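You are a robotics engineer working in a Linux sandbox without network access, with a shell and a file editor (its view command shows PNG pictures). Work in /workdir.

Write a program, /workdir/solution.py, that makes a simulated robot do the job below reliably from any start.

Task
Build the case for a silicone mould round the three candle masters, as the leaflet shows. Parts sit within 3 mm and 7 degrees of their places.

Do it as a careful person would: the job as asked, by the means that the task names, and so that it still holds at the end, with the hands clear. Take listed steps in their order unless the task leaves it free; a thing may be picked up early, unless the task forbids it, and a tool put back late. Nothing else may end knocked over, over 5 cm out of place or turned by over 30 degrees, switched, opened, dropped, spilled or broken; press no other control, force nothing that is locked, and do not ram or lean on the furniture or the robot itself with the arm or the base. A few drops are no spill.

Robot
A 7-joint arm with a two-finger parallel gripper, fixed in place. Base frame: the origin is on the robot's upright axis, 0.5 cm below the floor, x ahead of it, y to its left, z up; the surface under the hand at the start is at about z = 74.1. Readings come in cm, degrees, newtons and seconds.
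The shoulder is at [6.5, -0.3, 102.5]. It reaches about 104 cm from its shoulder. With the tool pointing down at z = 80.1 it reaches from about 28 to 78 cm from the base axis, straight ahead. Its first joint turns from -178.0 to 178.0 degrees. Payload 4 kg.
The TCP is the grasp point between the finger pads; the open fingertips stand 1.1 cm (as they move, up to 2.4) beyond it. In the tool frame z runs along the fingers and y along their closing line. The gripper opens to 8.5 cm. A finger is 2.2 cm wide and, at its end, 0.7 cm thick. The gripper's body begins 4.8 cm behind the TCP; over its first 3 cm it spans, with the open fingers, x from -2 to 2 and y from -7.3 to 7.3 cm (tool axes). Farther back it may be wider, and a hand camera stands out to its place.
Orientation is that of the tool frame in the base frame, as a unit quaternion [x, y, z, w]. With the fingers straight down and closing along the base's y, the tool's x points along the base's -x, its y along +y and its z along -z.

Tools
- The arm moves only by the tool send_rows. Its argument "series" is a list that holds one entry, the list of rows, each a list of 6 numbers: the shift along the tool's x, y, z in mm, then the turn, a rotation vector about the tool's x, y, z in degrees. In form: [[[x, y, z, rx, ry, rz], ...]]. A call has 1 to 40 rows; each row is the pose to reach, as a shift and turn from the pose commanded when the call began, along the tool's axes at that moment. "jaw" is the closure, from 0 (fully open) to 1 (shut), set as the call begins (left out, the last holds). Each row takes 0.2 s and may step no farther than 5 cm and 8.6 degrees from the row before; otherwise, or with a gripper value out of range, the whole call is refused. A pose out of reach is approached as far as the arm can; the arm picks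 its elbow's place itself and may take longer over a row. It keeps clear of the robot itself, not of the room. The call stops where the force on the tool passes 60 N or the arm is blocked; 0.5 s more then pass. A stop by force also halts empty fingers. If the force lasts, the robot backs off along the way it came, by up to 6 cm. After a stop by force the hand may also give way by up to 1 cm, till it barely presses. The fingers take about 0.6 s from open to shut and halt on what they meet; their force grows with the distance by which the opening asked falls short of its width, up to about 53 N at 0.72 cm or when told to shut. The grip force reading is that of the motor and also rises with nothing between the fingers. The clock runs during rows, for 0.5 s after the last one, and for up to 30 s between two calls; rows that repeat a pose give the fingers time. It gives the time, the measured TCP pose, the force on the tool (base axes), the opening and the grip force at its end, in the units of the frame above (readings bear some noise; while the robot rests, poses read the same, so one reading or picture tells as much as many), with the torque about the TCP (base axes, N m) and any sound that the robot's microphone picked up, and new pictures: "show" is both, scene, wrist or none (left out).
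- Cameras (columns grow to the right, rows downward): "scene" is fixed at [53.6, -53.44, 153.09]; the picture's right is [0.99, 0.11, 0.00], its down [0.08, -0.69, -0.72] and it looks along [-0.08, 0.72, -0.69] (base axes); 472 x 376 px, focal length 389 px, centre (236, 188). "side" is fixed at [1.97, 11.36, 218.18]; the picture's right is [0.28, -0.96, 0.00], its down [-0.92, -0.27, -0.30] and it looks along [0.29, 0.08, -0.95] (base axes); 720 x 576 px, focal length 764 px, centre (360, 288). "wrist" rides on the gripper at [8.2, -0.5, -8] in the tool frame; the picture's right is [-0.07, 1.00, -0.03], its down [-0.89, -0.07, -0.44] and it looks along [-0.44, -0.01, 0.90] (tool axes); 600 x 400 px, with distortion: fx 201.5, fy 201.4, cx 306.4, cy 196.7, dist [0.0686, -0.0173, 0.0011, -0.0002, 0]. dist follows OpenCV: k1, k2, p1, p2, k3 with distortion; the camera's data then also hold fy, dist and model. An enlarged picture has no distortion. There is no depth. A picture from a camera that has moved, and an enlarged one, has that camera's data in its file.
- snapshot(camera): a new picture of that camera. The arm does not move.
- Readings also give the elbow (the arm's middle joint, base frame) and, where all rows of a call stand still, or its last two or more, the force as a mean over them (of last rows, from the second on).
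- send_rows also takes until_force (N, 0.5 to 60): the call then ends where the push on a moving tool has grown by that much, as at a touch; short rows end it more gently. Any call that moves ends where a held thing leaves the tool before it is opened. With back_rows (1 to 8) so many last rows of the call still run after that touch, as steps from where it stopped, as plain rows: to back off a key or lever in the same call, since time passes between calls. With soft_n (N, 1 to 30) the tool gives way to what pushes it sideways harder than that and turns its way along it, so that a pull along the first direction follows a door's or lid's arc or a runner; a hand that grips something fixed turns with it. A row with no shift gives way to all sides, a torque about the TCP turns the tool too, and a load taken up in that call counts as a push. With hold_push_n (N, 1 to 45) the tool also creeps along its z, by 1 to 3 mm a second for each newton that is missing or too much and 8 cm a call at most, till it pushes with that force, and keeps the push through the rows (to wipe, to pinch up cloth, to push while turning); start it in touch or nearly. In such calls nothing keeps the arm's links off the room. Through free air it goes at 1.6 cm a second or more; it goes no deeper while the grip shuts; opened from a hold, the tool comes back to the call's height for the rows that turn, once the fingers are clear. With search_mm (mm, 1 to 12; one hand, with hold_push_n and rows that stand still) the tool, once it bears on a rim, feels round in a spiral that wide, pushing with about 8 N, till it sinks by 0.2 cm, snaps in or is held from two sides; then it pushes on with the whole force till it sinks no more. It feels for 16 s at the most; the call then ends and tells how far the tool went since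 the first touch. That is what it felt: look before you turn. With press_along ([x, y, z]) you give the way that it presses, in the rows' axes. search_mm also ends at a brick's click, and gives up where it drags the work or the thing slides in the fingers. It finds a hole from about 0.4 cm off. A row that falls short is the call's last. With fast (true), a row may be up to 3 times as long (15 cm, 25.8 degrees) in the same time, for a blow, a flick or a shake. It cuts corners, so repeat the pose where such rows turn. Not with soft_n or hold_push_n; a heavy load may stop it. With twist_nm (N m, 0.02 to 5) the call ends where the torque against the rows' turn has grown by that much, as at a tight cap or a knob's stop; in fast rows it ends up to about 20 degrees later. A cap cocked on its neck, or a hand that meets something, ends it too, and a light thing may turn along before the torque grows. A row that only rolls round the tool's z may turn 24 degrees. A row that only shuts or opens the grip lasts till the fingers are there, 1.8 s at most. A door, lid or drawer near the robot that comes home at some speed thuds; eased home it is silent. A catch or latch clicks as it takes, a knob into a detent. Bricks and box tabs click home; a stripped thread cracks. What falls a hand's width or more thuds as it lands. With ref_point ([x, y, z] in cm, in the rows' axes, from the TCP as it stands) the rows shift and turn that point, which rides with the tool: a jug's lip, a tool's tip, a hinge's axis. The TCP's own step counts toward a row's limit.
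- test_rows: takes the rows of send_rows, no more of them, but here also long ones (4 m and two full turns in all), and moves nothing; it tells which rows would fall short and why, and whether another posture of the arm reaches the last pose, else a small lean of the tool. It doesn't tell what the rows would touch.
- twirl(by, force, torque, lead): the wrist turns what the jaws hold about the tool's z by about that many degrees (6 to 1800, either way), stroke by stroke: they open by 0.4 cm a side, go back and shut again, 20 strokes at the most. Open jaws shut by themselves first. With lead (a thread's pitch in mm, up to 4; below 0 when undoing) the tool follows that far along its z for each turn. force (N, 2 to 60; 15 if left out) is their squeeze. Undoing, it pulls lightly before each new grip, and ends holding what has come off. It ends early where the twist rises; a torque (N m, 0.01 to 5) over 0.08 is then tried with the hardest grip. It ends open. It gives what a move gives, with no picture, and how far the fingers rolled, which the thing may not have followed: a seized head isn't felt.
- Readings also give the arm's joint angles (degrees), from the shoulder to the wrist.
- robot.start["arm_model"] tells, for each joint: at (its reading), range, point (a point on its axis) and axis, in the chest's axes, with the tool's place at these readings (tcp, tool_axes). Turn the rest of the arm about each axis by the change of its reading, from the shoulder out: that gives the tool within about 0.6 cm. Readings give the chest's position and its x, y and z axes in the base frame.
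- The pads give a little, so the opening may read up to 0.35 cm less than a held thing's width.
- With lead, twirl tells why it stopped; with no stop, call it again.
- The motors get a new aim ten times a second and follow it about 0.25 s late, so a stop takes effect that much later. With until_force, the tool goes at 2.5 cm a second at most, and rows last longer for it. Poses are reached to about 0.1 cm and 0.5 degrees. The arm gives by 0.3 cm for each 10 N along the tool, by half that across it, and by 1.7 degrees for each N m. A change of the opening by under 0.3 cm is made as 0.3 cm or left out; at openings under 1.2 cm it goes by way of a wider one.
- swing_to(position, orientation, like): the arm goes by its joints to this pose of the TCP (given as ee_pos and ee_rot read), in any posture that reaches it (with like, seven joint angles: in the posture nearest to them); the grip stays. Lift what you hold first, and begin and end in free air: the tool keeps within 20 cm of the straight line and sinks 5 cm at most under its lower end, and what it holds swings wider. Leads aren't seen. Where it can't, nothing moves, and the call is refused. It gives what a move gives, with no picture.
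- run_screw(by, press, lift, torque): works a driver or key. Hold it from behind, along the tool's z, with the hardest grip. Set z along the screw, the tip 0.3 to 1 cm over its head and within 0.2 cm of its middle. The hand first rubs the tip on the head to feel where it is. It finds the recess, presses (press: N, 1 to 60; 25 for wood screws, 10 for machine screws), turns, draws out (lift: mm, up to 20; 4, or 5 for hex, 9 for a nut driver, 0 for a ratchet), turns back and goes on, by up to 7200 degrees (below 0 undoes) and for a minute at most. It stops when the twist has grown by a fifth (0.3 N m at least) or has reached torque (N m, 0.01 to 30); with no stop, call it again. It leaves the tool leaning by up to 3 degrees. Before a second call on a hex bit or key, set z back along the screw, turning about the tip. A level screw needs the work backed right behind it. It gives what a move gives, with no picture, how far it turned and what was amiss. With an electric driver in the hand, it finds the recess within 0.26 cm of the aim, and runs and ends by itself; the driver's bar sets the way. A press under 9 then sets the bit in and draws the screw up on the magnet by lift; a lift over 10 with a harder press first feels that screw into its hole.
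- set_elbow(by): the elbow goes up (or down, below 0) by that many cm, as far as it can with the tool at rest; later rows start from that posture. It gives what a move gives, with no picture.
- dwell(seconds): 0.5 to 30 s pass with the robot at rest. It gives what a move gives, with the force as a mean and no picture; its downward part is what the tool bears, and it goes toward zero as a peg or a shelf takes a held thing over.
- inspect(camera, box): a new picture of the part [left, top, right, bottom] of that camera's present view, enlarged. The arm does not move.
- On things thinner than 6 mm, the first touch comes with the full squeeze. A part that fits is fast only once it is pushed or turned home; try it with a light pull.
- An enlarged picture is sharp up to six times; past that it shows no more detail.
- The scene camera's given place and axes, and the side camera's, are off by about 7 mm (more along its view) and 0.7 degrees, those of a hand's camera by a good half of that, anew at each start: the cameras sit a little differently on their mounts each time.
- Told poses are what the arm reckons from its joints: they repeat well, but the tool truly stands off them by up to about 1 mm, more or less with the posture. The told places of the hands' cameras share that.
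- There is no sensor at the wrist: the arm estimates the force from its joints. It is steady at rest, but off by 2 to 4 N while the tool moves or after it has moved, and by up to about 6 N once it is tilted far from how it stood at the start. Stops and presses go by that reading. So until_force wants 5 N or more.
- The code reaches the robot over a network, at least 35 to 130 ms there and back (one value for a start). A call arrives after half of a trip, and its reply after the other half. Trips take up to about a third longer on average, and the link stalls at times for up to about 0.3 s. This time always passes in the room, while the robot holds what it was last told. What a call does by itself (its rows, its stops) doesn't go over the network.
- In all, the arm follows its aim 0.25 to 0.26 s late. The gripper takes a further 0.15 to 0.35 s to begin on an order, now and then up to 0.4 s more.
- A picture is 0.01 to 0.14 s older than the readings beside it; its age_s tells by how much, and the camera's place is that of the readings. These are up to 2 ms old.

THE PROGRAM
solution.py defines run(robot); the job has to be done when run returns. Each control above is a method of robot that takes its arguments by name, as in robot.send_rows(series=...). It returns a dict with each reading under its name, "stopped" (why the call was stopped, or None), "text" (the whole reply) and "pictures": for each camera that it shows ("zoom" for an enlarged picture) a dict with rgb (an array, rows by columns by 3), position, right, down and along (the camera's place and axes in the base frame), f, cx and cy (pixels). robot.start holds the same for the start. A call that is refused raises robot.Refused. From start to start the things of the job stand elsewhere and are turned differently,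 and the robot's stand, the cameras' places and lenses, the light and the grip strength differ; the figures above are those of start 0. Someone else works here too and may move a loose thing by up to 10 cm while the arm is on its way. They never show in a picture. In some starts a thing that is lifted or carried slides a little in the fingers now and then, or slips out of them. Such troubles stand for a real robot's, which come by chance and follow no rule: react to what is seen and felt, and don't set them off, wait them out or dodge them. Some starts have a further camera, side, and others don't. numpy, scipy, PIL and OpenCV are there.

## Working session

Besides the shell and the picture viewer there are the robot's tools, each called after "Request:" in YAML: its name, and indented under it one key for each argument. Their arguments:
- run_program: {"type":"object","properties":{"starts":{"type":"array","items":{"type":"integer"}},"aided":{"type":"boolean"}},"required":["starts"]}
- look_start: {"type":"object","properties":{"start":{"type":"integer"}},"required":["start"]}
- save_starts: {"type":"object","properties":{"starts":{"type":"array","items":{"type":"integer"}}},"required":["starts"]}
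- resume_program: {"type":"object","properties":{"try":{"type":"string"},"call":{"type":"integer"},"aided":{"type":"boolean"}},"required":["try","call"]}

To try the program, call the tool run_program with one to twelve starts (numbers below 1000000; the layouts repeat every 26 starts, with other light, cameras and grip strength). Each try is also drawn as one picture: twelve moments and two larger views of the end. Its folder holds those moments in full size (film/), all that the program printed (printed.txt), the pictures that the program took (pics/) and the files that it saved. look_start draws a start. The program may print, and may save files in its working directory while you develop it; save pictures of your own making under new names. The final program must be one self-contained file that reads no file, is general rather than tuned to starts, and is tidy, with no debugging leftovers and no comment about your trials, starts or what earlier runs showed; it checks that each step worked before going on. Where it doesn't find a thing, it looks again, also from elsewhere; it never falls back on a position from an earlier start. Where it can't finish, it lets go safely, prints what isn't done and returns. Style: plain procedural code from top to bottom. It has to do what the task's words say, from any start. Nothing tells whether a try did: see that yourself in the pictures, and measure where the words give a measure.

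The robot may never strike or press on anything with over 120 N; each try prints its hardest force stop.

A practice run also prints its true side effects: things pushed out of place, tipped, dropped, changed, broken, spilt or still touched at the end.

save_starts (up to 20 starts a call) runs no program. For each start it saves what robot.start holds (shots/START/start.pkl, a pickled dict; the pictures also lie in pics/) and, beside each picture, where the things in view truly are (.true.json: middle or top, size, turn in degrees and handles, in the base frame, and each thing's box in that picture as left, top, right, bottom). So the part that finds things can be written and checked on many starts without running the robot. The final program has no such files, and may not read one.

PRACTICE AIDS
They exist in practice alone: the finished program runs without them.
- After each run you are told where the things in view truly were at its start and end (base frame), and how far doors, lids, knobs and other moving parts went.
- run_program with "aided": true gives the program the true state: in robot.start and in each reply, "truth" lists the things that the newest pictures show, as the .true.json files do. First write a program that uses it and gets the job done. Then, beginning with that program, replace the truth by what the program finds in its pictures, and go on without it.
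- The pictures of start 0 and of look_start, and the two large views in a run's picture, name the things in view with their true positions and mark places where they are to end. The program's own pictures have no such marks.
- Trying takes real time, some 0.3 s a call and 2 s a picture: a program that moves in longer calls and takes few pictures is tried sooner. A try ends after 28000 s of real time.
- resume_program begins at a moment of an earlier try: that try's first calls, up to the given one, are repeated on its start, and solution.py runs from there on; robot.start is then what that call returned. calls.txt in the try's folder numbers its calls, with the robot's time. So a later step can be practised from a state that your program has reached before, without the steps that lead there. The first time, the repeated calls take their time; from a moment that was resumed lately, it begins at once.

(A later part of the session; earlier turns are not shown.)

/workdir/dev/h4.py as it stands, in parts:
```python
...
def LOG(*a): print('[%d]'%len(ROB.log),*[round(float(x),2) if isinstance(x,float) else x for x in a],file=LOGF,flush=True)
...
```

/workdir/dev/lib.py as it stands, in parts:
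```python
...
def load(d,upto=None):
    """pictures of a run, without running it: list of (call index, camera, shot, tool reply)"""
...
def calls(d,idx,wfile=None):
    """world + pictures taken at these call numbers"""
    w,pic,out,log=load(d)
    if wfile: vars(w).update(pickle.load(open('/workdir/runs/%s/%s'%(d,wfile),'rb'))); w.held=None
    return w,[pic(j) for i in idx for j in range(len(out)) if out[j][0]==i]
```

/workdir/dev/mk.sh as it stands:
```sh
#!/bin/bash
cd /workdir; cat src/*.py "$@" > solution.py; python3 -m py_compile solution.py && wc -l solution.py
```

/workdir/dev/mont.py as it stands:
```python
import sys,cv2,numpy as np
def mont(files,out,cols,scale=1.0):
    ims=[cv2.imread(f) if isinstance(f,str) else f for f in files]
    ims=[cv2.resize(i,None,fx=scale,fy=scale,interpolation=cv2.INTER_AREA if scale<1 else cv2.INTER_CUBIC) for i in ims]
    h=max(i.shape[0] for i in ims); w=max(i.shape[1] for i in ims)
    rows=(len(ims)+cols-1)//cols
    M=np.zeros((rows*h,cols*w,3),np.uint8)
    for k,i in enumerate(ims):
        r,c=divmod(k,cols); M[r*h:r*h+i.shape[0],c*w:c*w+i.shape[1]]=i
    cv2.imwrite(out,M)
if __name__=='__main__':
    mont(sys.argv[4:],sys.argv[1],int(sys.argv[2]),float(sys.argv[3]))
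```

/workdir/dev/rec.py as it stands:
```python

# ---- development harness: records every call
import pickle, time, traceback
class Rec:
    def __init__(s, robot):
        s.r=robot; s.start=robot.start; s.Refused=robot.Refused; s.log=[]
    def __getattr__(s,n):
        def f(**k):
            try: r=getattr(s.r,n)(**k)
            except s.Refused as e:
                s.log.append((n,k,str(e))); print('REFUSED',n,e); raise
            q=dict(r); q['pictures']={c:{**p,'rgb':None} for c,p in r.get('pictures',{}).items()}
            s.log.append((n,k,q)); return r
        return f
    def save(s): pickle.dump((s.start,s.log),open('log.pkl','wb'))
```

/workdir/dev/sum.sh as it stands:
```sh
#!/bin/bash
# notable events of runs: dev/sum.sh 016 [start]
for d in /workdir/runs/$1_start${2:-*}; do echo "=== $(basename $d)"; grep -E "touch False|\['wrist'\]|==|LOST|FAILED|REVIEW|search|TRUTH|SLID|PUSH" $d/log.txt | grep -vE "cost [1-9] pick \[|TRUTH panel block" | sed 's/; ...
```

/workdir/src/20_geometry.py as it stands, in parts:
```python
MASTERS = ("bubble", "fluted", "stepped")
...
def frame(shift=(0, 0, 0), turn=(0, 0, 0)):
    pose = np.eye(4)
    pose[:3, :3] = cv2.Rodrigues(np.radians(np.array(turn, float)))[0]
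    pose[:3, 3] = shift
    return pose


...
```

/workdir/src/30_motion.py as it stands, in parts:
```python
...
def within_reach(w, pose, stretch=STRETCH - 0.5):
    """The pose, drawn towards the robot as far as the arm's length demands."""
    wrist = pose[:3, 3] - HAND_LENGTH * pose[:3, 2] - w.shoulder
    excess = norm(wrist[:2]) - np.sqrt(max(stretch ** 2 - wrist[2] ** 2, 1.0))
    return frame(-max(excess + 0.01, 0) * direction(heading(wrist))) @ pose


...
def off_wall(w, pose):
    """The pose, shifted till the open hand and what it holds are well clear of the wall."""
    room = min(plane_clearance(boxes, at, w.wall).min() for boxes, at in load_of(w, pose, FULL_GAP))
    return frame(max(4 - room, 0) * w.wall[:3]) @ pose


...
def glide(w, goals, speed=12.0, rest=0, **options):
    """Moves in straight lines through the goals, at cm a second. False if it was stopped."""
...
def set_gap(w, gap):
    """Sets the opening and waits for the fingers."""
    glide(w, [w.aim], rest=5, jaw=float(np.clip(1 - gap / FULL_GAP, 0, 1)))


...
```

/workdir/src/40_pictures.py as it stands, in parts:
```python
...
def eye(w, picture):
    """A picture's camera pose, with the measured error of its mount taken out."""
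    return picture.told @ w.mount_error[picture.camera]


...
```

Request:
run_program:
  starts: [29,31,34,9]
  aided: true

```text
start 29: the program ran to its end; ended at 603 s after 361 calls; force stops 0; side effects: none; picture: runs/017_start29/film.png
truly, at the start (base frame, cm): mould case plate middle [59.2, 23.8, 73.3], turned 50.0 degrees; corner post middle [60.5, 8.9, 76.1], turned -88.0 degrees; corner post middle [56.4, 1.9, 76.1], turned -80.0 degrees; corner post middle [66.1, 4.3, 76.1], turned -63.0 degrees; corner post middle [66.5, -5.8, 76.1], turned -77.0 degrees; bubble candle master middle [55.9, 40.4, 74.5], turned -150.0 degrees; fluted candle master middle [35.8, 46.5, 74.6], turned -179.0 degrees; stepped candle master middle [36.0, 36.5, 74.5], turned 39.0 degrees; long wall panel middle [47.6, 62.2, 75.7], turned 151.0 degrees; short wall panel middle [45.6, 58.6, 75.7], turned 151.0 degrees; tie bar middle [23.5, 69.1, 72.9], turned -70.0 degrees; long wall panel middle [73.8, 11.4, 75.7], turned 130.0 degrees; short wall panel middle [70.7, 8.8, 75.7], turned 130.0 degrees; tie bar middle [76.9, -10.5, 72.9], turned 160.0 degrees
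truly, at the end (base frame, cm): mould case plate middle [59.2, 23.8, 73.3], turned 50.0 degrees; corner post middle [68.5, 28.1, 76.9], turned 140.0 degrees; corner post middle [56.7, 13.9, 76.9], turned -130.0 degrees; corner post middle [49.9, 19.6, 76.9], turned -40.0 degrees; corner post middle [61.8, 33.7, 76.9], turned -130.0 degrees; bubble candle master middle [62.7, 28.0, 76.0], turned -130.0 degrees; fluted candle master middle [59.2, 23.8, 76.1], turned 140.0 degrees; stepped candle master middle [55.7, 19.6, 76.0], turned 50.0 degrees; long wall panel middle [55.9, 26.7, 76.7], turned -130.0 degrees; short wall panel middle [53.4, 16.7, 76.7], turned 140.0 degrees; tie bar middle [53.3, 16.7, 80.7], turned -130.0 degrees; long wall panel middle [62.6, 21.1, 76.7], turned -130.0 degrees; short wall panel middle [65.2, 30.9, 76.7], turned -40.0 degrees; tie bar middle [65.2, 30.9, 80.7], turned 50.0 degrees
The case is built.

start 31: the program ran to its end; ended at 608 s after 377 calls; force stops 0; side effects: none; picture: runs/017_start31/film.png
truly, at the start (base frame, cm): mould case plate middle [63.4, 27.1, 66.1], turned -54.0 degrees; corner post middle [48.9, 8.2, 68.8], turned -50.0 degrees; corner post middle [50.0, 0.5, 68.8], turned -45.0 degrees; corner post middle [65.0, 4.2, 68.8], turned -20.0 degrees; corner post middle [60.6, -0.3, 68.8], turned -77.0 degrees; bubble candle master middle [43.0, 31.5, 67.3], turned 70.0 degrees; fluted candle master middle [24.4, 68.2, 67.4], turned -135.0 degrees; stepped candle master middle [48.0, 17.8, 67.3], turned 36.0 degrees; long wall panel middle [41.1, 46.8, 68.4], turned 90.0 degrees; short wall panel middle [36.7, 46.7, 68.4], turned 90.0 degrees; tie bar middle [31.3,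 64.8, 65.8], turned 150.0 degrees; long wall panel middle [78.9, 6.3, 68.4], turned 114.0 degrees; short wall panel middle [74.9, 4.6, 68.4], turned -66.0 degrees; tie bar middle [64.4, -20.7, 65.8], turned 30.0 degrees; panel block middle [38.9, 46.7, 66.0], turned -90.0 degrees
truly, at the end (base frame, cm): mould case plate middle [63.4, 27.1, 66.1], turned -53.0 degrees; corner post middle [73.1, 22.0, 69.5], turned -53.0 degrees; corner post middle [61.3, 37.9, 69.5], turned -54.0 degrees; corner post middle [53.8, 32.3, 69.5], turned 37.0 degrees; corner post middle [65.6, 16.3, 69.5], turned -53.0 degrees; bubble candle master middle [59.9, 31.9, 68.7], turned 37.0 degrees; fluted candle master middle [63.5, 27.2, 68.8], turned -143.0 degrees; stepped candle master middle [67.0, 22.3, 68.7], turned -53.0 degrees; long wall panel middle [67.2, 29.9, 69.3], turned -53.0 degrees; short wall panel middle [57.5, 35.1, 69.3], turned 37.0 degrees; tie bar middle [69.4, 19.1, 73.0], turned 127.0 degrees; long wall panel middle [59.7, 24.3, 69.3], turned -53.0 degrees; short wall panel middle [69.4, 19.2, 69.3], turned 37.0 degrees; tie bar middle [57.6, 35.1, 73.0], turned 127.0 degrees; panel block middle [38.9, 46.7, 66.0], turned -90.0 degrees
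The case is built.

start 34: the program ran to its end; ended at 672 s after 386 calls; force stops 0; side effects: none; picture: runs/017_start34/film.png
truly, at the start (base frame, cm): mould case plate middle [49.7, 25.5, 65.8], turned 23.0 degrees; corner post middle [52.8, 16.0, 68.7], turned -37.0 degrees; corner post middle [49.9, 10.1, 68.7], turned -39.0 degrees; corner post middle [55.6, 9.3, 68.7], turned -96.0 degrees; corner post middle [65.1, 11.2, 68.7], turned -62.0 degrees; bubble candle master middle [27.6, 41.6, 67.1], turned 32.0 degrees; fluted candle master middle [51.2, 55.3, 67.1], turned 113.0 degrees; stepped candle master middle [56.7, 41.9, 67.1], turned 2.0 degrees; long wall panel middle [45.5, 45.4, 68.3], turned 91.0 degrees; short wall panel middle [41.7, 45.3, 68.3], turned 91.0 degrees; tie bar middle [20.9, 57.6, 65.4], turned 165.0 degrees; long wall panel middle [81.0, 12.9, 68.3], turned 124.0 degrees; short wall panel middle [77.8, 10.7, 68.3], turned 124.0 degrees; tie bar middle [69.1, -13.9, 65.4], turned -145.0 degrees; panel block middle [79.4, 11.8, 65.6], turned -56.0 degrees
truly, at the end (base frame, cm): mould case plate middle [49.7, 25.5, 65.8], turned 23.0 degrees; corner post middle [56.1, 32.7, 69.5], turned -67.0 degrees; corner post middle [40.1, 26.0, 69.5], turned 113.0 degrees; corner post middle [59.3, 25.1, 69.5], turned -67.0 degrees; corner post middle [43.3, 18.4, 69.5], turned 23.0 degrees; bubble candle master middle [44.9, 23.5, 68.6], turned 23.0 degrees; fluted candle master middle [49.6, 25.5, 68.6], turned 113.0 degrees; stepped candle master middle [54.5, 27.6, 68.6], turned 23.0 degrees; long wall panel middle [48.1, 29.4, 69.2], turned 23.0 degrees; short wall panel middle [41.7, 22.2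, 69.2], turned 113.0 degrees; tie bar middle [41.7, 22.2, 73.3], turned -157.0 degrees; long wall panel middle [51.3, 21.7, 69.2], turned -157.0 degrees; short wall panel middle [57.7, 28.9, 69.2], turned -67.0 degrees; tie bar middle [57.7, 28.9, 73.3], turned 23.0 degrees; panel block middle [43.5, 45.4, 65.6], turned -89.0 degrees
REFUSED swing_to it found no way there; nothing moved
REFUSED swing_to it found no way there; nothing moved
The case is built.

start 9: the program ran to its end; ended at 584 s after 362 calls; force stops 0; side effects: none; picture: runs/017_start9/film.png
truly, at the start (base frame, cm): mould case plate middle [50.3, 35.4, 75.3], turned 7.0 degrees; corner post middle [53.6, 17.0, 78.2], turned -52.0 degrees; corner post middle [50.0, 10.7, 78.2], turned -60.0 degrees; corner post middle [60.3, 7.0, 78.2], turned -103.0 degrees; corner post middle [71.2, -1.4, 78.2], turned -55.0 degrees; bubble candle master middle [25.6, 46.1, 76.6], turned 28.0 degrees; fluted candle master middle [60.4, 64.1, 76.6], turned 171.0 degrees; stepped candle master middle [20.1, 56.3, 76.6], turned -80.0 degrees; long wall panel middle [34.0, 57.0, 77.8], turned 106.0 degrees; short wall panel middle [29.7, 55.8, 77.8], turned 106.0 degrees; tie bar middle [25.6, 73.4, 74.9], turned 54.0 degrees; long wall panel middle [67.9, 16.0, 77.8], turned 131.0 degrees; short wall panel middle [64.5, 13.0, 77.8], turned 131.0 degrees; tie bar middle [73.7, -12.4, 74.9], turned 16.0 degrees; panel block middle [31.8, 56.4, 75.1], turned -74.0 degrees
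truly, at the end (base frame, cm): mould case plate middle [50.3, 35.4, 75.3], turned 7.0 degrees; corner post middle [39.5, 38.9, 78.9], turned 7.0 degrees; corner post middle [59.8, 41.5, 78.9], turned -83.0 degrees; corner post middle [61.1, 31.9, 78.9], turned -83.0 degrees; corner post middle [40.7, 29.2, 78.9], turned 8.0 degrees; bubble candle master middle [44.2, 34.6, 78.1], turned 7.0 degrees; fluted candle master middle [50.3, 35.3, 78.1], turned -172.0 degrees; stepped candle master middle [56.4, 36.2, 78.1], turned -172.0 degrees; long wall panel middle [49.7, 40.2, 78.7], turned 7.0 degrees; short wall panel middle [40.1, 34.1, 78.7], turned 97.0 degrees; tie bar middle [60.5, 36.7, 82.7], turned 7.0 degrees; long wall panel middle [51.0, 30.5, 78.7], turned -173.0 degrees; short wall panel middle [60.5, 36.7, 78.7], turned -83.0 degrees; tie bar middle [40.1, 34.0, 82.7], turned -173.0 degrees; panel block middle [31.8, 56.4, 75.1], turned -74.0 degrees
The case is built.
```

```bash
cd /workdir && dev/sum.sh 017; cat > dev/stops.py <<'E'
import sys,glob,pickle,numpy as np
for d in sorted(glob.glob('/workdir/runs/%s_start*'%sys.argv[1])):
    start,log=pickle.load(open(d+'/log.pkl','rb')); out=[]
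    for i,(n,k,r) in enumerate(log):
        if isinstance(r,str) or n=='inspect': continue
        F=np.linalg.norm(r['force']); s=r['stopped'] or ''
        if F>17 or (s and ('changed by' not in s or k.get('until_force',0)>8)): out.append('%d %s F%.0f %s'%(i,n,F,s[:50]))
        if r.get('sound') or 'thud' in r['text']: out.append('%d sound %s'%(i,r.get('sound')))
    print(d[-11:],out)
E
python3 dev/stops.py 017
```

```text
=== 017_start29
[64] hold SLID [ 0.03 0.02 -0.26] [-0.05 0.04 0.17] [109 72] [119 73]
[91] hold SLID [-0.09 -0.01 -0.35] [-0.16 1.3 -0.12] [76 76] [94 79]
[288] hold SLID [-0.44 0.02 -0.22] [-0.03 0.21 0.19] [ 91 161] [ 96 162]
[323] == tie 542.9 cost 13 pick [ 0. -18.] put [0. 0.] x0.0 w1.8 r71 -> seat
[333] hold SLID [-0.01 -0.23 -0.38] [-12.6 -1.17 -0.31] [ 90 103] [112 119]
[350] REVIEW [59.23 23.8 72.12]
=== 017_start31
[238] hold SLID [0.31 0.01 0.1 ] [-0.04 -0.88 -0.46] [123 153] [128 160]
[243] hold SLID [ 0.12 0.03 -0.26] [0.94 1.19 0.56] [101 202] [132 202]
[286] hold SLID [0.3 0.05 0.03] [-0.14 0.04 -0.97] [ 71 117] [104 129]
[366] REVIEW [63.26 27.08 65.11]
=== 017_start34
[74] GRASP FAILED None 5.64 -0.02
[77] REVIEW [27.64 41.6 64.64]
[88] search bubble 0.92 (([35.98, 44.72, 67.08]), ([0., 0., 1.]))
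[89] TRUTH bubble [36.0, 44.7, 67.1] 29.0 0 z0 -0.0
[129] PUSH [0.11 0.05 0.24]
[376] REVIEW [49.71 25.54 64.61]
=== 017_start9
[76] == fluted 134.6 cost 13 pick [33. -0.] put [33. -0.] x-0.6 w3.9 r84 -> seat
[92] hold SLID [ 0.04 0.01 -0.33] [ 0.24 -0.37 0.02] [54 99] [79 99]
[351] REVIEW [50.39 35.32 74.14]Traceback (most recent call last):
  File "/workdir/dev/stops.py", line 6, in <module>
    F=np.linalg.norm(r['force']); s=r['stopped'] or ''
                     ~^^^^^^^^^
KeyError: 'force'
```

View /workdir/runs/017_start29/film.png

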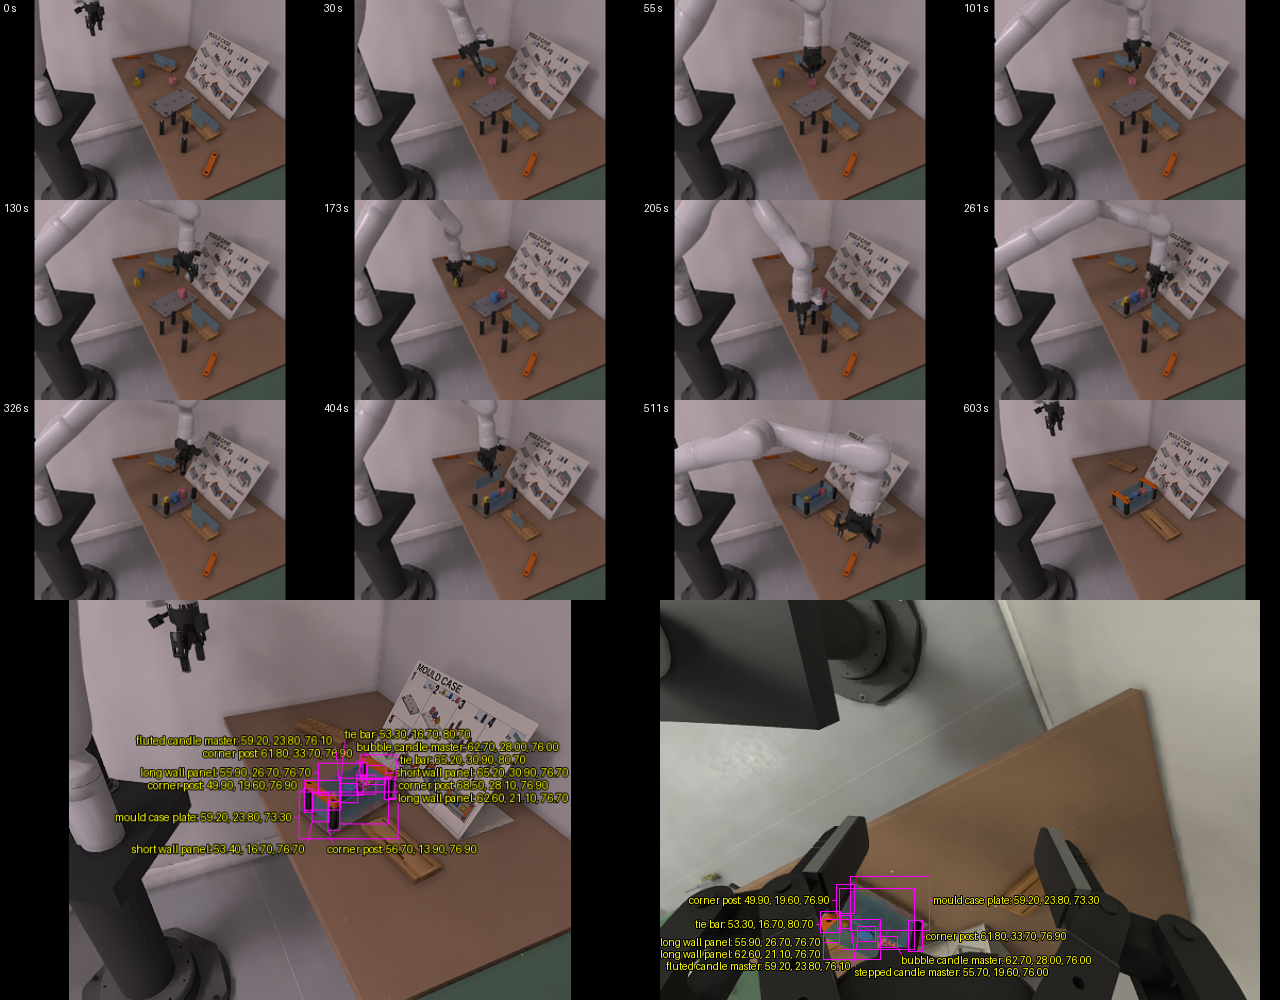

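```bash
cd /workdir && sed -i "s/n=='inspect'/'force' not in r/" dev/stops.py && python3 dev/stops.py 017; grep -n ink runs/017_start29/log.txt; cat > /tmp/v.py <<'E'
import sys; sys.path.insert(0,'dev')
from lib import *
w,pic,out,log=load('017_start29')
b=int([l for l in open('runs/017_start29/log.txt') if 'ink' in l][0].split(']')[0][1:])
ims=[pic(j).raw for j in range(len(out)) if out[j][0]==b-1]+[pic(j).raw for j in (4,6,7)]
cv2.imwrite('/tmp/a.png',np.vstack([np.hstack(ims[:2]),np.hstack(ims[2:])])[:,:,::-1]); print(ims[0].shape)
E
python3 /tmp/v.py
```

```text
017_start29 []
017_start31 []
017_start34 ['128 send_rows F3 stopped in row 3: the force on the tool changed by']
/017_start9 []
4:[44] ink [(1.0, 18), (1.0, 40), (1.0, 60)]
(396, 600, 3)
```

View /tmp/a.png

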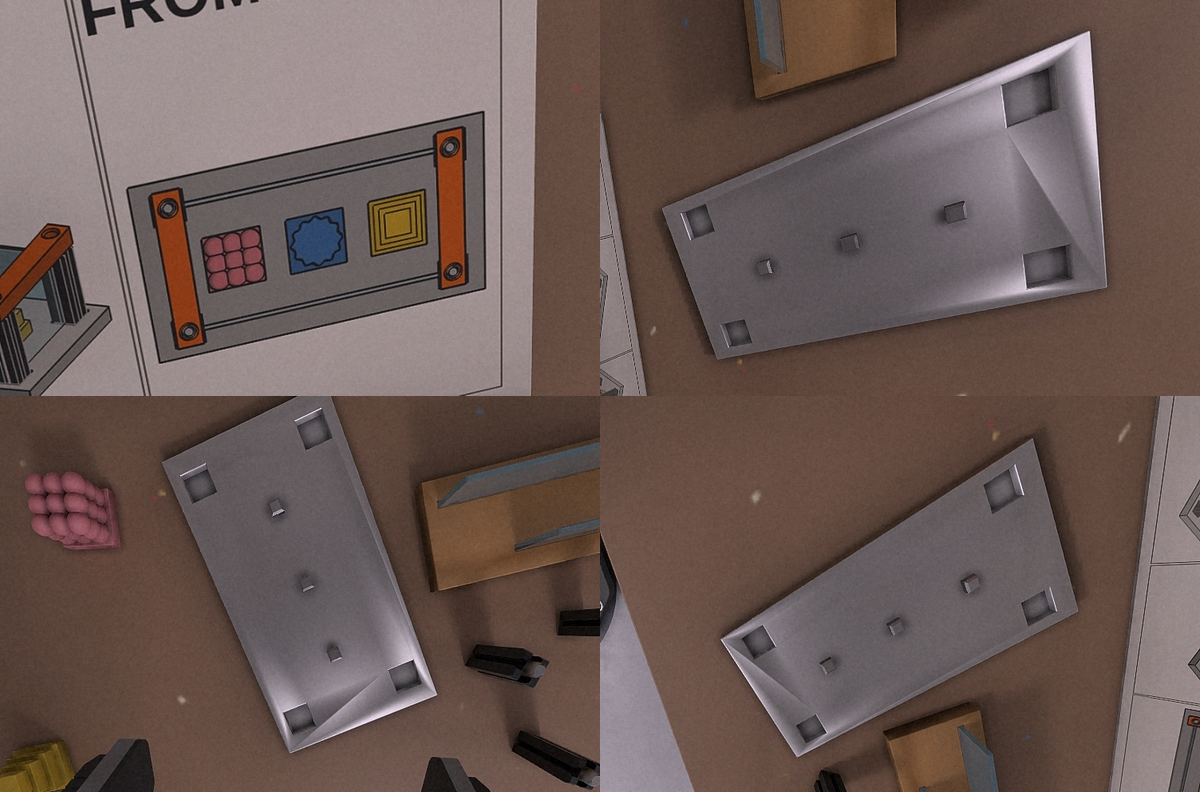

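```bash
cd /workdir && cat > dev/h5.py <<'E'

# drop harness: lets go of chosen parts just after they were lifted
DROP={'long':2,'short':2}
DROPPED=[]
_mg=measure_grip
def measure_grip(w,error=np.eye(4)):
    p=w.held; rng=np.random.default_rng(int(w.reply['time_s']*10))
    if DROP.get(p.kind,0)>0 and not any(p is q for q in DROPPED):
        DROP[p.kind]-=1; DROPPED.append(p)
        goal=frame((*rng.normal(0,.4,2),0))@w.aim
        if p.kind in MASTERS+('tie',): goal=off_wall(w,goal@frame(turn=(rng.choice([-1,1])*48,0,0)))
        glide(w,[within_reach(w,goal)]); set_gap(w,w.gap+.6); set_gap(w,0); LOG('LOST by harness',p.kind)
        return False
    return _mg(w,error)
E
dev/mk.sh dev/rec.py dev/h4.py dev/h5.py
```

```text
1690 solution.py
```

Request:
run_program:
  starts: [0,2,6,7]
  aided: true

```text
start 0: the program ran to its end; ended at 842 s after 442 calls; force stops 0; side effects: none; picture: runs/018_start0/film.png
truly, at the start (base frame, cm): mould case plate middle [61.6, 24.3, 75.3], turned -54.0 degrees; corner post middle [56.6, 1.8, 78.5], turned -69.0 degrees; corner post middle [53.9, -4.7, 78.5], turned -68.0 degrees; corner post middle [61.7, -5.2, 78.5], turned -74.0 degrees; corner post middle [61.7, -17.0, 78.5], turned -42.0 degrees; bubble candle master middle [42.5, 21.5, 76.7], turned 72.0 degrees; fluted candle master middle [14.5, 56.3, 76.8], turned -39.0 degrees; stepped candle master middle [44.5, 37.0, 76.7], turned -37.0 degrees; long wall panel middle [43.4, 59.7, 78.0], turned 111.0 degrees; short wall panel middle [39.1, 58.0, 78.0], turned 111.0 degrees; tie bar middle [27.7, 37.9, 74.9], turned -113.0 degrees; long wall panel middle [74.5, -1.2, 78.0], turned 126.0 degrees; short wall panel middle [70.8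, -3.9, 78.0], turned 126.0 degrees; tie bar middle [80.3, 8.3, 74.9], turned 62.0 degrees; panel block middle [41.3, 58.9, 75.1], turned -69.0 degrees
truly, at the end (base frame, cm): mould case plate middle [62.0, 25.0, 75.3], turned -51.0 degrees; corner post middle [59.3, 36.3, 79.3], turned -51.0 degrees; corner post middle [72.5, 20.0, 79.3], turned -51.0 degrees; corner post middle [76.2, 11.6, 75.1], turned 31.0 degrees; corner post middle [51.5, 30.1, 79.3], turned 39.0 degrees; bubble candle master middle [58.0, 29.9, 78.4], turned 39.0 degrees; fluted candle master middle [62.0, 25.0, 78.4], turned -141.0 degrees; stepped candle master middle [66.0, 20.2, 78.4], turned -141.0 degrees; long wall panel middle [58.0, 21.9, 79.1], turned -52.0 degrees; short wall panel middle [39.1, 58.0, 78.0], turned 111.0 degrees; tie bar middle [27.7, 37.9, 74.9], turned -113.0 degrees; long wall panel middle [65.9, 28.2, 79.1], turned 129.0 degrees; short wall panel middle [65.9, -7.1, 74.3], turned 120.0 degrees; tie bar middle [87.4, 9.4, 74.9], turned -8.0 degrees; panel block middle [41.3, 58.9, 75.1], turned -69.0 degrees
Not in place: corner post, short panel, short panel, tie bar, tie bar

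start 2: the program ran to its end; ended at 511 s after 285 calls; force stops 0; side effects: none; picture: runs/018_start2/film.png
truly, at the start (base frame, cm): mould case plate middle [58.7, 36.4, 74.3], turned 145.0 degrees; corner post middle [45.2, 14.5, 77.4], turned -59.0 degrees; corner post middle [46.7, 10.6, 77.4], turned -55.0 degrees; corner post middle [69.3, 6.8, 77.4], turned -6.0 degrees; corner post middle [56.6, 14.2, 77.4], turned -46.0 degrees; bubble candle master middle [29.9, 52.9, 75.6], turned 171.0 degrees; fluted candle master middle [46.9, 25.1, 75.7], turned 12.0 degrees; stepped candle master middle [24.1, 71.9, 75.6], turned 117.0 degrees; long wall panel middle [45.3, 63.9, 76.9], turned 85.0 degrees; short wall panel middle [41.1, 64.2, 76.9], turned 85.0 degrees; tie bar middle [36.1, 46.1, 73.9], turned -83.0 degrees; long wall panel middle [78.1, 21.0, 76.9], turned 137.0 degrees; short wall panel middle [75.3, 18.0, 76.9], turned 137.0 degrees; tie bar middle [72.1, -5.3, 73.9], turned 16.0 degrees; panel block middle [43.2, 64.1, 74.1], turned -95.0 degrees
truly, at the end (base frame, cm): mould case plate middle [58.7, 36.4, 74.3], turned 145.0 degrees; corner post middle [69.1, 34.6, 78.2], turned 55.0 degrees; corner post middle [53.5, 45.6, 78.2], turned -35.0 degrees; corner post middle [48.4, 38.2, 78.2], turned 55.0 degrees; corner post middle [63.8, 27.3, 78.2], turned -35.0 degrees; bubble candle master middle [54.1, 39.7, 77.3], turned 145.0 degrees; fluted candle master middle [58.7, 36.5, 77.3], turned -35.0 degrees; stepped candle master middle [63.4, 33.2, 77.3], turned 55.0 degrees; long wall panel middle [61.3, 40.1, 77.9], turned -35.0 degrees; short wall panel middle [41.1, 64.3, 76.9], turned 84.0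 degrees; tie bar middle [36.1, 46.1, 73.9], turned -83.0 degrees; long wall panel middle [82.5, 25.7, 73.3], turned 138.0 degrees; short wall panel middle [75.3, 18.0, 76.9], turned 137.0 degrees; tie bar middle [72.1, -5.3, 73.9], turned 16.0 degrees; panel block middle [43.2, 64.1, 74.1], turned -96.0 degrees
Not in place: long panel, short panel, short panel, tie bar, tie bar

start 6: the program ran to its end; ended at 664 s after 362 calls; force stops 0; side effects: none; picture: runs/018_start6/film.png
truly, at the start (base frame, cm): mould case plate middle [28.4, 43.4, 75.8], turned 95.0 degrees; corner post middle [49.1, 27.3, 78.6], turned -7.0 degrees; corner post middle [47.9, 20.4, 78.6], turned -47.0 degrees; corner post middle [55.2, 22.4, 78.6], turned -40.0 degrees; corner post middle [46.7, 12.9, 78.6], turned -8.0 degrees; bubble candle master middle [5.6, 45.1, 77.0], turned 134.0 degrees; fluted candle master middle [-0.7, 78.0, 77.1], turned 171.0 degrees; stepped candle master middle [-18.8, 57.9, 77.0], turned 11.0 degrees; long wall panel middle [3.4, 63.4, 78.2], turned 133.0 degrees; short wall panel middle [-0.2, 60.0, 78.2], turned 133.0 degrees; tie bar middle [16.6, 69.0, 75.4], turned -164.0 degrees; long wall panel middle [60.0, 35.5, 78.2], turned 149.0 degrees; short wall panel middle [57.4, 31.2, 78.2], turned 149.0 degrees; tie bar middle [64.7, 7.1, 75.4], turned 39.0 degrees; panel block middle [1.6, 61.7, 75.6], turned -47.0 degrees
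truly, at the end (base frame, cm): mould case plate middle [28.4, 43.4, 75.8], turned 95.0 degrees; corner post middle [24.0, 31.6, 79.4], turned 95.0 degrees; corner post middle [32.7, 55.2, 79.4], turned 5.0 degrees; corner post middle [21.9, 54.2, 79.4], turned 5.0 degrees; corner post middle [34.8, 32.6, 79.4], turned -85.0 degrees; bubble candle master middle [27.7, 50.2, 78.5], turned 95.0 degrees; fluted candle master middle [28.4, 43.4, 78.6], turned -175.0 degrees; stepped candle master middle [28.9, 36.6, 78.5], turned 5.0 degrees; long wall panel middle [6.8, 67.2, 74.8], turned 133.0 degrees; short wall panel middle [-0.3, 60.0, 78.2], turned 133.0 degrees; tie bar middle [46.4, 18.5, 75.4], turned 114.0 degrees; long wall panel middle [33.7, 43.9, 79.1], turned 95.0 degrees; short wall panel middle [57.3, 31.2, 78.2], turned 148.0 degrees; tie bar middle [64.7, 7.1, 75.4], turned 39.0 degrees; panel block middle [1.6, 61.7, 75.6], turned -47.0 degrees
REFUSED swing_to it found no way there; nothing moved
REFUSED swing_to it found no way there; nothing moved
REFUSED swing_to it found no way there; nothing moved
REFUSED swing_to it found no way there; nothing moved
REFUSED swing_to it found no way there; nothing moved
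REFUSED swing_to it found no way there; nothing moved
REFUSED swing_to it found no way there; nothing moved
REFUSED swing_to it found no way there; nothing moved
REFUSED swing_to it found no way there; nothing moved
REFUSED swing_to it found no way there; nothing moved
Not in place: long panel, short panel, short panel, tie bar, tie bar
REFUSED swing_to it found no way there; nothing moved
REFUSED swing_to it found no way there; nothing moved

start 7: the program ran to its end; ended at 544 s after 292 calls; force stops 0; side effects: none; picture: runs/018_start7/film.png
truly, at the start (base frame, cm): mould case plate middle [50.7, 42.1, 73.5], turned -122.0 degrees; corner post middle [60.6, 27.0, 76.6], turned -55.0 degrees; corner post middle [47.5, 25.1, 76.6], turned -78.0 degrees; corner post middle [49.8, 17.2, 76.6], turned -8.0 degrees; corner post middle [57.8, 14.5, 76.6], turned -83.0 degrees; bubble candle master middle [51.0, 75.8, 74.9], turned -61.0 degrees; fluted candle master middle [41.9, 52.9, 74.9], turned 52.0 degrees; stepped candle master middle [24.4, 49.3, 74.9], turned 163.0 degrees; long wall panel middle [32.9, 65.1, 76.1], turned 130.0 degrees; short wall panel middle [29.9, 62.6, 76.1], turned 130.0 degrees; tie bar middle [20.8, 60.0, 73.1], turned -124.0 degrees; long wall panel middle [76.5, 26.7, 76.1], turned 113.0 degrees; short wall panel middle [73.0, 25.1, 76.1], turned 113.0 degrees; tie bar middle [67.4, 4.9, 73.1], turned -34.0 degrees; panel block middle [31.4, 63.9, 73.3], turned -50.0 degrees
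truly, at the end (base frame, cm): mould case plate middle [50.8, 42.1, 73.5], turned -122.0 degrees; corner post middle [51.8, 51.7, 77.4], turned -122.0 degrees; corner post middle [58.9, 47.4, 77.4], turned -122.0 degrees; corner post middle [49.8, 32.5, 77.4], turned 58.0 degrees; corner post middle [42.7, 36.8, 77.4], turned -32.0 degrees; bubble candle master middle [53.6, 46.6, 76.5], turned -32.0 degrees; fluted candle master middle [50.8, 42.2, 76.5], turned -32.0 degrees; stepped candle master middle [48.1, 37.7, 76.5], turned 149.0 degrees; long wall panel middle [38.7, 68.2, 72.5], turned 126.0 degrees; short wall panel middle [26.9, 60.0, 73.6], turned 130.0 degrees; tie bar middle [20.5, 59.7, 73.1], turned -130.0 degrees; long wall panel middle [76.5, 26.7, 76.1], turned 113.0 degrees; short wall panel middle [73.0, 25.1, 76.1], turned 113.0 degrees; tie bar middle [67.4, 4.9, 73.1], turned -34.0 degrees; panel block middle [31.4, 63.9, 73.3], turned -50.0 degrees
Not in place: long panel, long panel, short panel, short panel, tie bar, tie bar
```

```bash
cd /workdir && dev/sum.sh 018 '*' 60 | grep -v SLID; python3 dev/stops.py 018
```

```text
=== 018_start0
[220] GRASP FAILED row 5: SLIP 0.0 6.5
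[223] REVIEW [74.52 -1.2 81.14]
[240] GRASP FAILED None 0.0 0.01
[243] REVIEW [74.47 -0.88 81.01]
[252] search long 0.98 (([74.57, -1.24, 77.93]), ([-0., 0., 1.]))
[264] LOST by harness long
[264] GRASP FAILED None 0.0 11.55
[267] REVIEW [74.7 -1.29 86.24]
[277] search long 0.94 (([74.6 , -1.27, 77.89]), ([-0. , 0.01, 1. ]))
[315] LOST by harness long
[315] GRASP FAILED None 0.0 11.61
[318] REVIEW [42.7 58.3 86.22]
[331] search long 1.0 (([43.06, 57.82, 79.41]), ([0., 0., 1.]))
[362] GRASP FAILED row 5: SLIP 0.0 6.24
[365] REVIEW [70.88 -3.87 80.82]
[374] search short 0.91 (([70.86, -3.9 , 77.92]), ([-0. , -0.01, 1. ]))
[386] LOST by harness short
[386] GRASP FAILED None 0.0 11.6
[389] REVIEW [70.09 -4.08 86.23]
[398] search short 0.81 (([63.74, 15.19, 75.61]), ([ 0.05, 1. , -0.02]))
[399] TRUTH short wall panel [65.9, -7.1, 74.3] 120.0 90 z0 0.1
[399] == short 689.6 cost 36 pick [44. 1.] put [-43. -0.] x-2.3 w6.7 r63 -> SLOT[-1. 0. -0.]
[408] GRASP FAILED None 2.12 11.2
[411] REVIEW [60.97 13.25 86.65]
[420] search post 0.86 (([75.7 , 12.55, 75.07]), ([-1. , -0.03, -0.01]))
[420] search short 0.7 (([74.18, -1.49, 76.77]), ([0.05, 0.16, 0.99]))
[421] TRUTH mould case plate [62.0, 25.0, 75.3] -51.0 0 z0 0.1
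[421] TRUTH corner post [76.2, 11.6, 75.1] 31.0 90 z0 0.1
[421] TRUTH tie bar [87.4, 9.4, 74.9] -8.0 0 z0 0.1
[428] GRASP FAILED None 0.0 0.03
[431] REVIEW [73.79 -1.63 72.96]
[440] search tie 0.98 (([87.43, 9.46, 74.86]), ([0., 0., 1.]))
[440] search short 0.94 (([65.87, -7.03, 74.32]), ([-0.02, 1. , -0.04]))
[441] == short 806.9 None
=== 018_start2
[220] LOST by harness long
[220] GRASP FAILED None 0.0 11.22
[223] REVIEW [45.14 63.44 84.9 ]
[232] search long 0.99 (([45.2 , 64.24, 77.55]), ([ 0.08, -0.07, 0.99]))
[233] TRUTH long wall panel [45.1, 64.2, 77.6] 85.0 6 z0 0.6
[270] LOST by harness long
[270] GRASP FAILED None 0.0 11.33
[273] REVIEW [76.4 20.04 84.91]
[283] search long 0.93 (([82.54, 25.72, 73.18]), ([ 0. , 1. , -0.01]))
[284] TRUTH long wall panel [82.5, 25.7, 73.3] 138.0 90 z0 0.0
[284] == long 476.7 None
=== 018_start6
[95] == fluted 176.8 cost 12 pick [17. 0.] put [17. 0.] x-0.3 w4.3 r78 -> seat
[101] GRASP FAILED None 6.34 0.01
[104] REVIEW [-0.61 77.94 74.69]
[115] search fluted 0.87 (([-5.86, 84.27, 77.05]), ([0., 0., 1.]))
[116] TRUTH fluted [-5.9, 84.3, 77.1] 163.0 0 z0 0.0
[279] LOST by harness long
[279] GRASP FAILED None 0.0 10.73
[282] REVIEW [60.36 35.02 85.92]
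[289] search long 0.99 (([59.81, 35.26, 78.16]), ([ 0. , -0.09, 1. ]))
[290] TRUTH long wall panel [59.8, 35.3, 78.2] 148.0 6 z0 0.6
[323] LOST by harness long
[323] GRASP FAILED None 0.0 10.97
[326] REVIEW [ 3.9 64. 85.88]
[336] search long 1.0 (([ 6.83, 67.13, 74.85]), ([0. , 1. , 0.02]))
[337] TRUTH long wall panel [6.8, 67.2, 74.8] 133.0 90 z0 0.0
[359] == long 636.6 None
=== 018_start7
[107] PUSH [-0.02 0.09 0.2 ]
[241] LOST by harness long
[241] GRASP FAILED None 0.0 10.87
[244] REVIEW [33.21 64.07 83.89]
[253] search long 0.85 (([38.58, 68.15, 72.56]), ([-0.01, 1. , 0.01]))
[254] TRUTH long wall panel [38.7, 68.2, 72.5] 126.0 90 z0 0.1
[254] == long 403.3 cost 20 pick [-0. -0.] put [0. 0.] x0.0 w0.4 r67 -> TABLE[0. 0. 1.]
[265] LOST by harness short
[265] GRASP FAILED None 0.0 10.87
[268] REVIEW [30.52 62.93 83.94]
[277] search short 0.78 (([26.86, 59.99, 73.54]), ([-0.01, 0.93, 0.36]))
[278] TRUTH short wall panel [26.9, 60.0, 73.6] 130.0 111 z0 -0.0
[278] TRUTH tie bar [20.5, 59.7, 73.1] -130.0 0 z0 0.1
[278] == long 475.5 cost 36 pick [-29. -1.] put [60. 0.] x-5.0 w6.2 r73 -> SLOT[-1. 0. -0.]
[281] REVIEW [36.17 66.23 72.54]
[291] == long 513.7 None
/018_start0 ['219 send_rows F1 stopped in row 5: the held thing left the tool; th', '262 sound None', '313 sound None', '361 send_rows F3 stopped in row 5: the held thing left the tool; th', '384 sound None']
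/018_start2 ['218 sound None', '268 sound None']
/018_start6 ['277 sound None', '321 sound None']
/018_start7 ['106 send_rows F1 stopped in row 3: the force on the tool changed by', '239 sound None', '263 sound None']
```

```bash
cd /workdir && cat > /tmp/s.py <<'E'
import sys,glob,pickle,numpy as np
for d in sorted(glob.glob('/workdir/runs/01[2-8]_start*')):
    try: start,log=pickle.load(open(d+'/log.pkl','rb'))
    except Exception: continue
    out=[];g=None;ng=0
    for i,(n,k,r) in enumerate(log):
        if isinstance(r,str) or 'force' not in r: continue
        if k.get('jaw')==1.0 and r['finger_gap']>.2: g=r; ng+=1
        if 'left the tool' in (r['stopped'] or '') and g: e=np.subtract(r['ee_pos'],g['ee_pos']); out.append('#%d w%.1f dz%.1f dxy%.1f dt%.1f'%(ng,g['finger_gap'],e[2],np.hypot(*e[:2]),r['time_s']-g['time_s']))
    print(d[-11:],ng,out)
E
python3 /tmp/s.py; cat > /tmp/v.py <<'E'
import sys; sys.path.insert(0,'dev')
from lib import *
w,P=calls('018_start0',range(389,399),'wr389.pkl'); ims=[cv2.resize(p.raw,(450,297)) for p in P]
w,P=calls('018_start2',range(273,284)); ims+=[cv2.resize(p.raw,(450,297)) for p in P[:1]]
w,P=calls('018_start6',range(326,337)); ims+=[cv2.resize(p.raw,(450,297)) for p in P[:1]]
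w,P=calls('018_start7',range(268,278)); ims+=[cv2.resize(p.raw,(450,297)) for p in P[:2]]
ims+=[0*ims[0]]*(9-len(ims))
cv2.imwrite('/tmp/a.png',np.vstack([np.hstack(ims[k:k+3]) for k in (0,3,6)])[:,:,::-1])
E
python3 /tmp/v.py
```

```text
/012_start0 3 ['#3 w4.4 dz11.8 dxy0.0 dt2.4']
/012_start4 8 ['#8 w0.4 dz3.9 dxy0.5 dt2.3']
/013_start0 14 ['#12 w2.1 dz12.2 dxy1.3 dt3.9']
/013_start1 13 []
/013_start4 14 ['#2 w4.8 dz8.0 dxy0.1 dt1.6']
/013_start9 12 []
/014_start1 10 []
014_start11 11 []
014_start22 9 []
/014_start5 10 []
015_start14 14 ['#1 w3.6 dz8.4 dxy1.3 dt2.0']
015_start22 17 ['#1 w4.9 dz8.7 dxy1.2 dt1.7', '#5 w2.1 dz12.5 dxy20.1 dt226.6', '#8 w2.1 dz9.7 dxy0.1 dt1.9']
015_start23 14 []
/015_start9 1 []
016_start29 11 []
016_start31 1 []
016_start32 15 ['#6 w2.2 dz11.3 dxy2.3 dt4.5', '#12 w0.4 dz10.2 dxy0.1 dt2.1']
016_start33 13 []
016_start34 13 []
016_start35 13 []
016_start38 13 []
016_start46 13 []
017_start29 13 []
017_start31 13 []
017_start34 13 []
/017_start9 13 []
/018_start0 15 ['#8 w0.4 dz6.5 dxy0.0 dt1.6', '#13 w0.4 dz6.2 dxy0.1 dt1.3']
/018_start2 10 []
/018_start6 11 []
/018_start7 9 []
```

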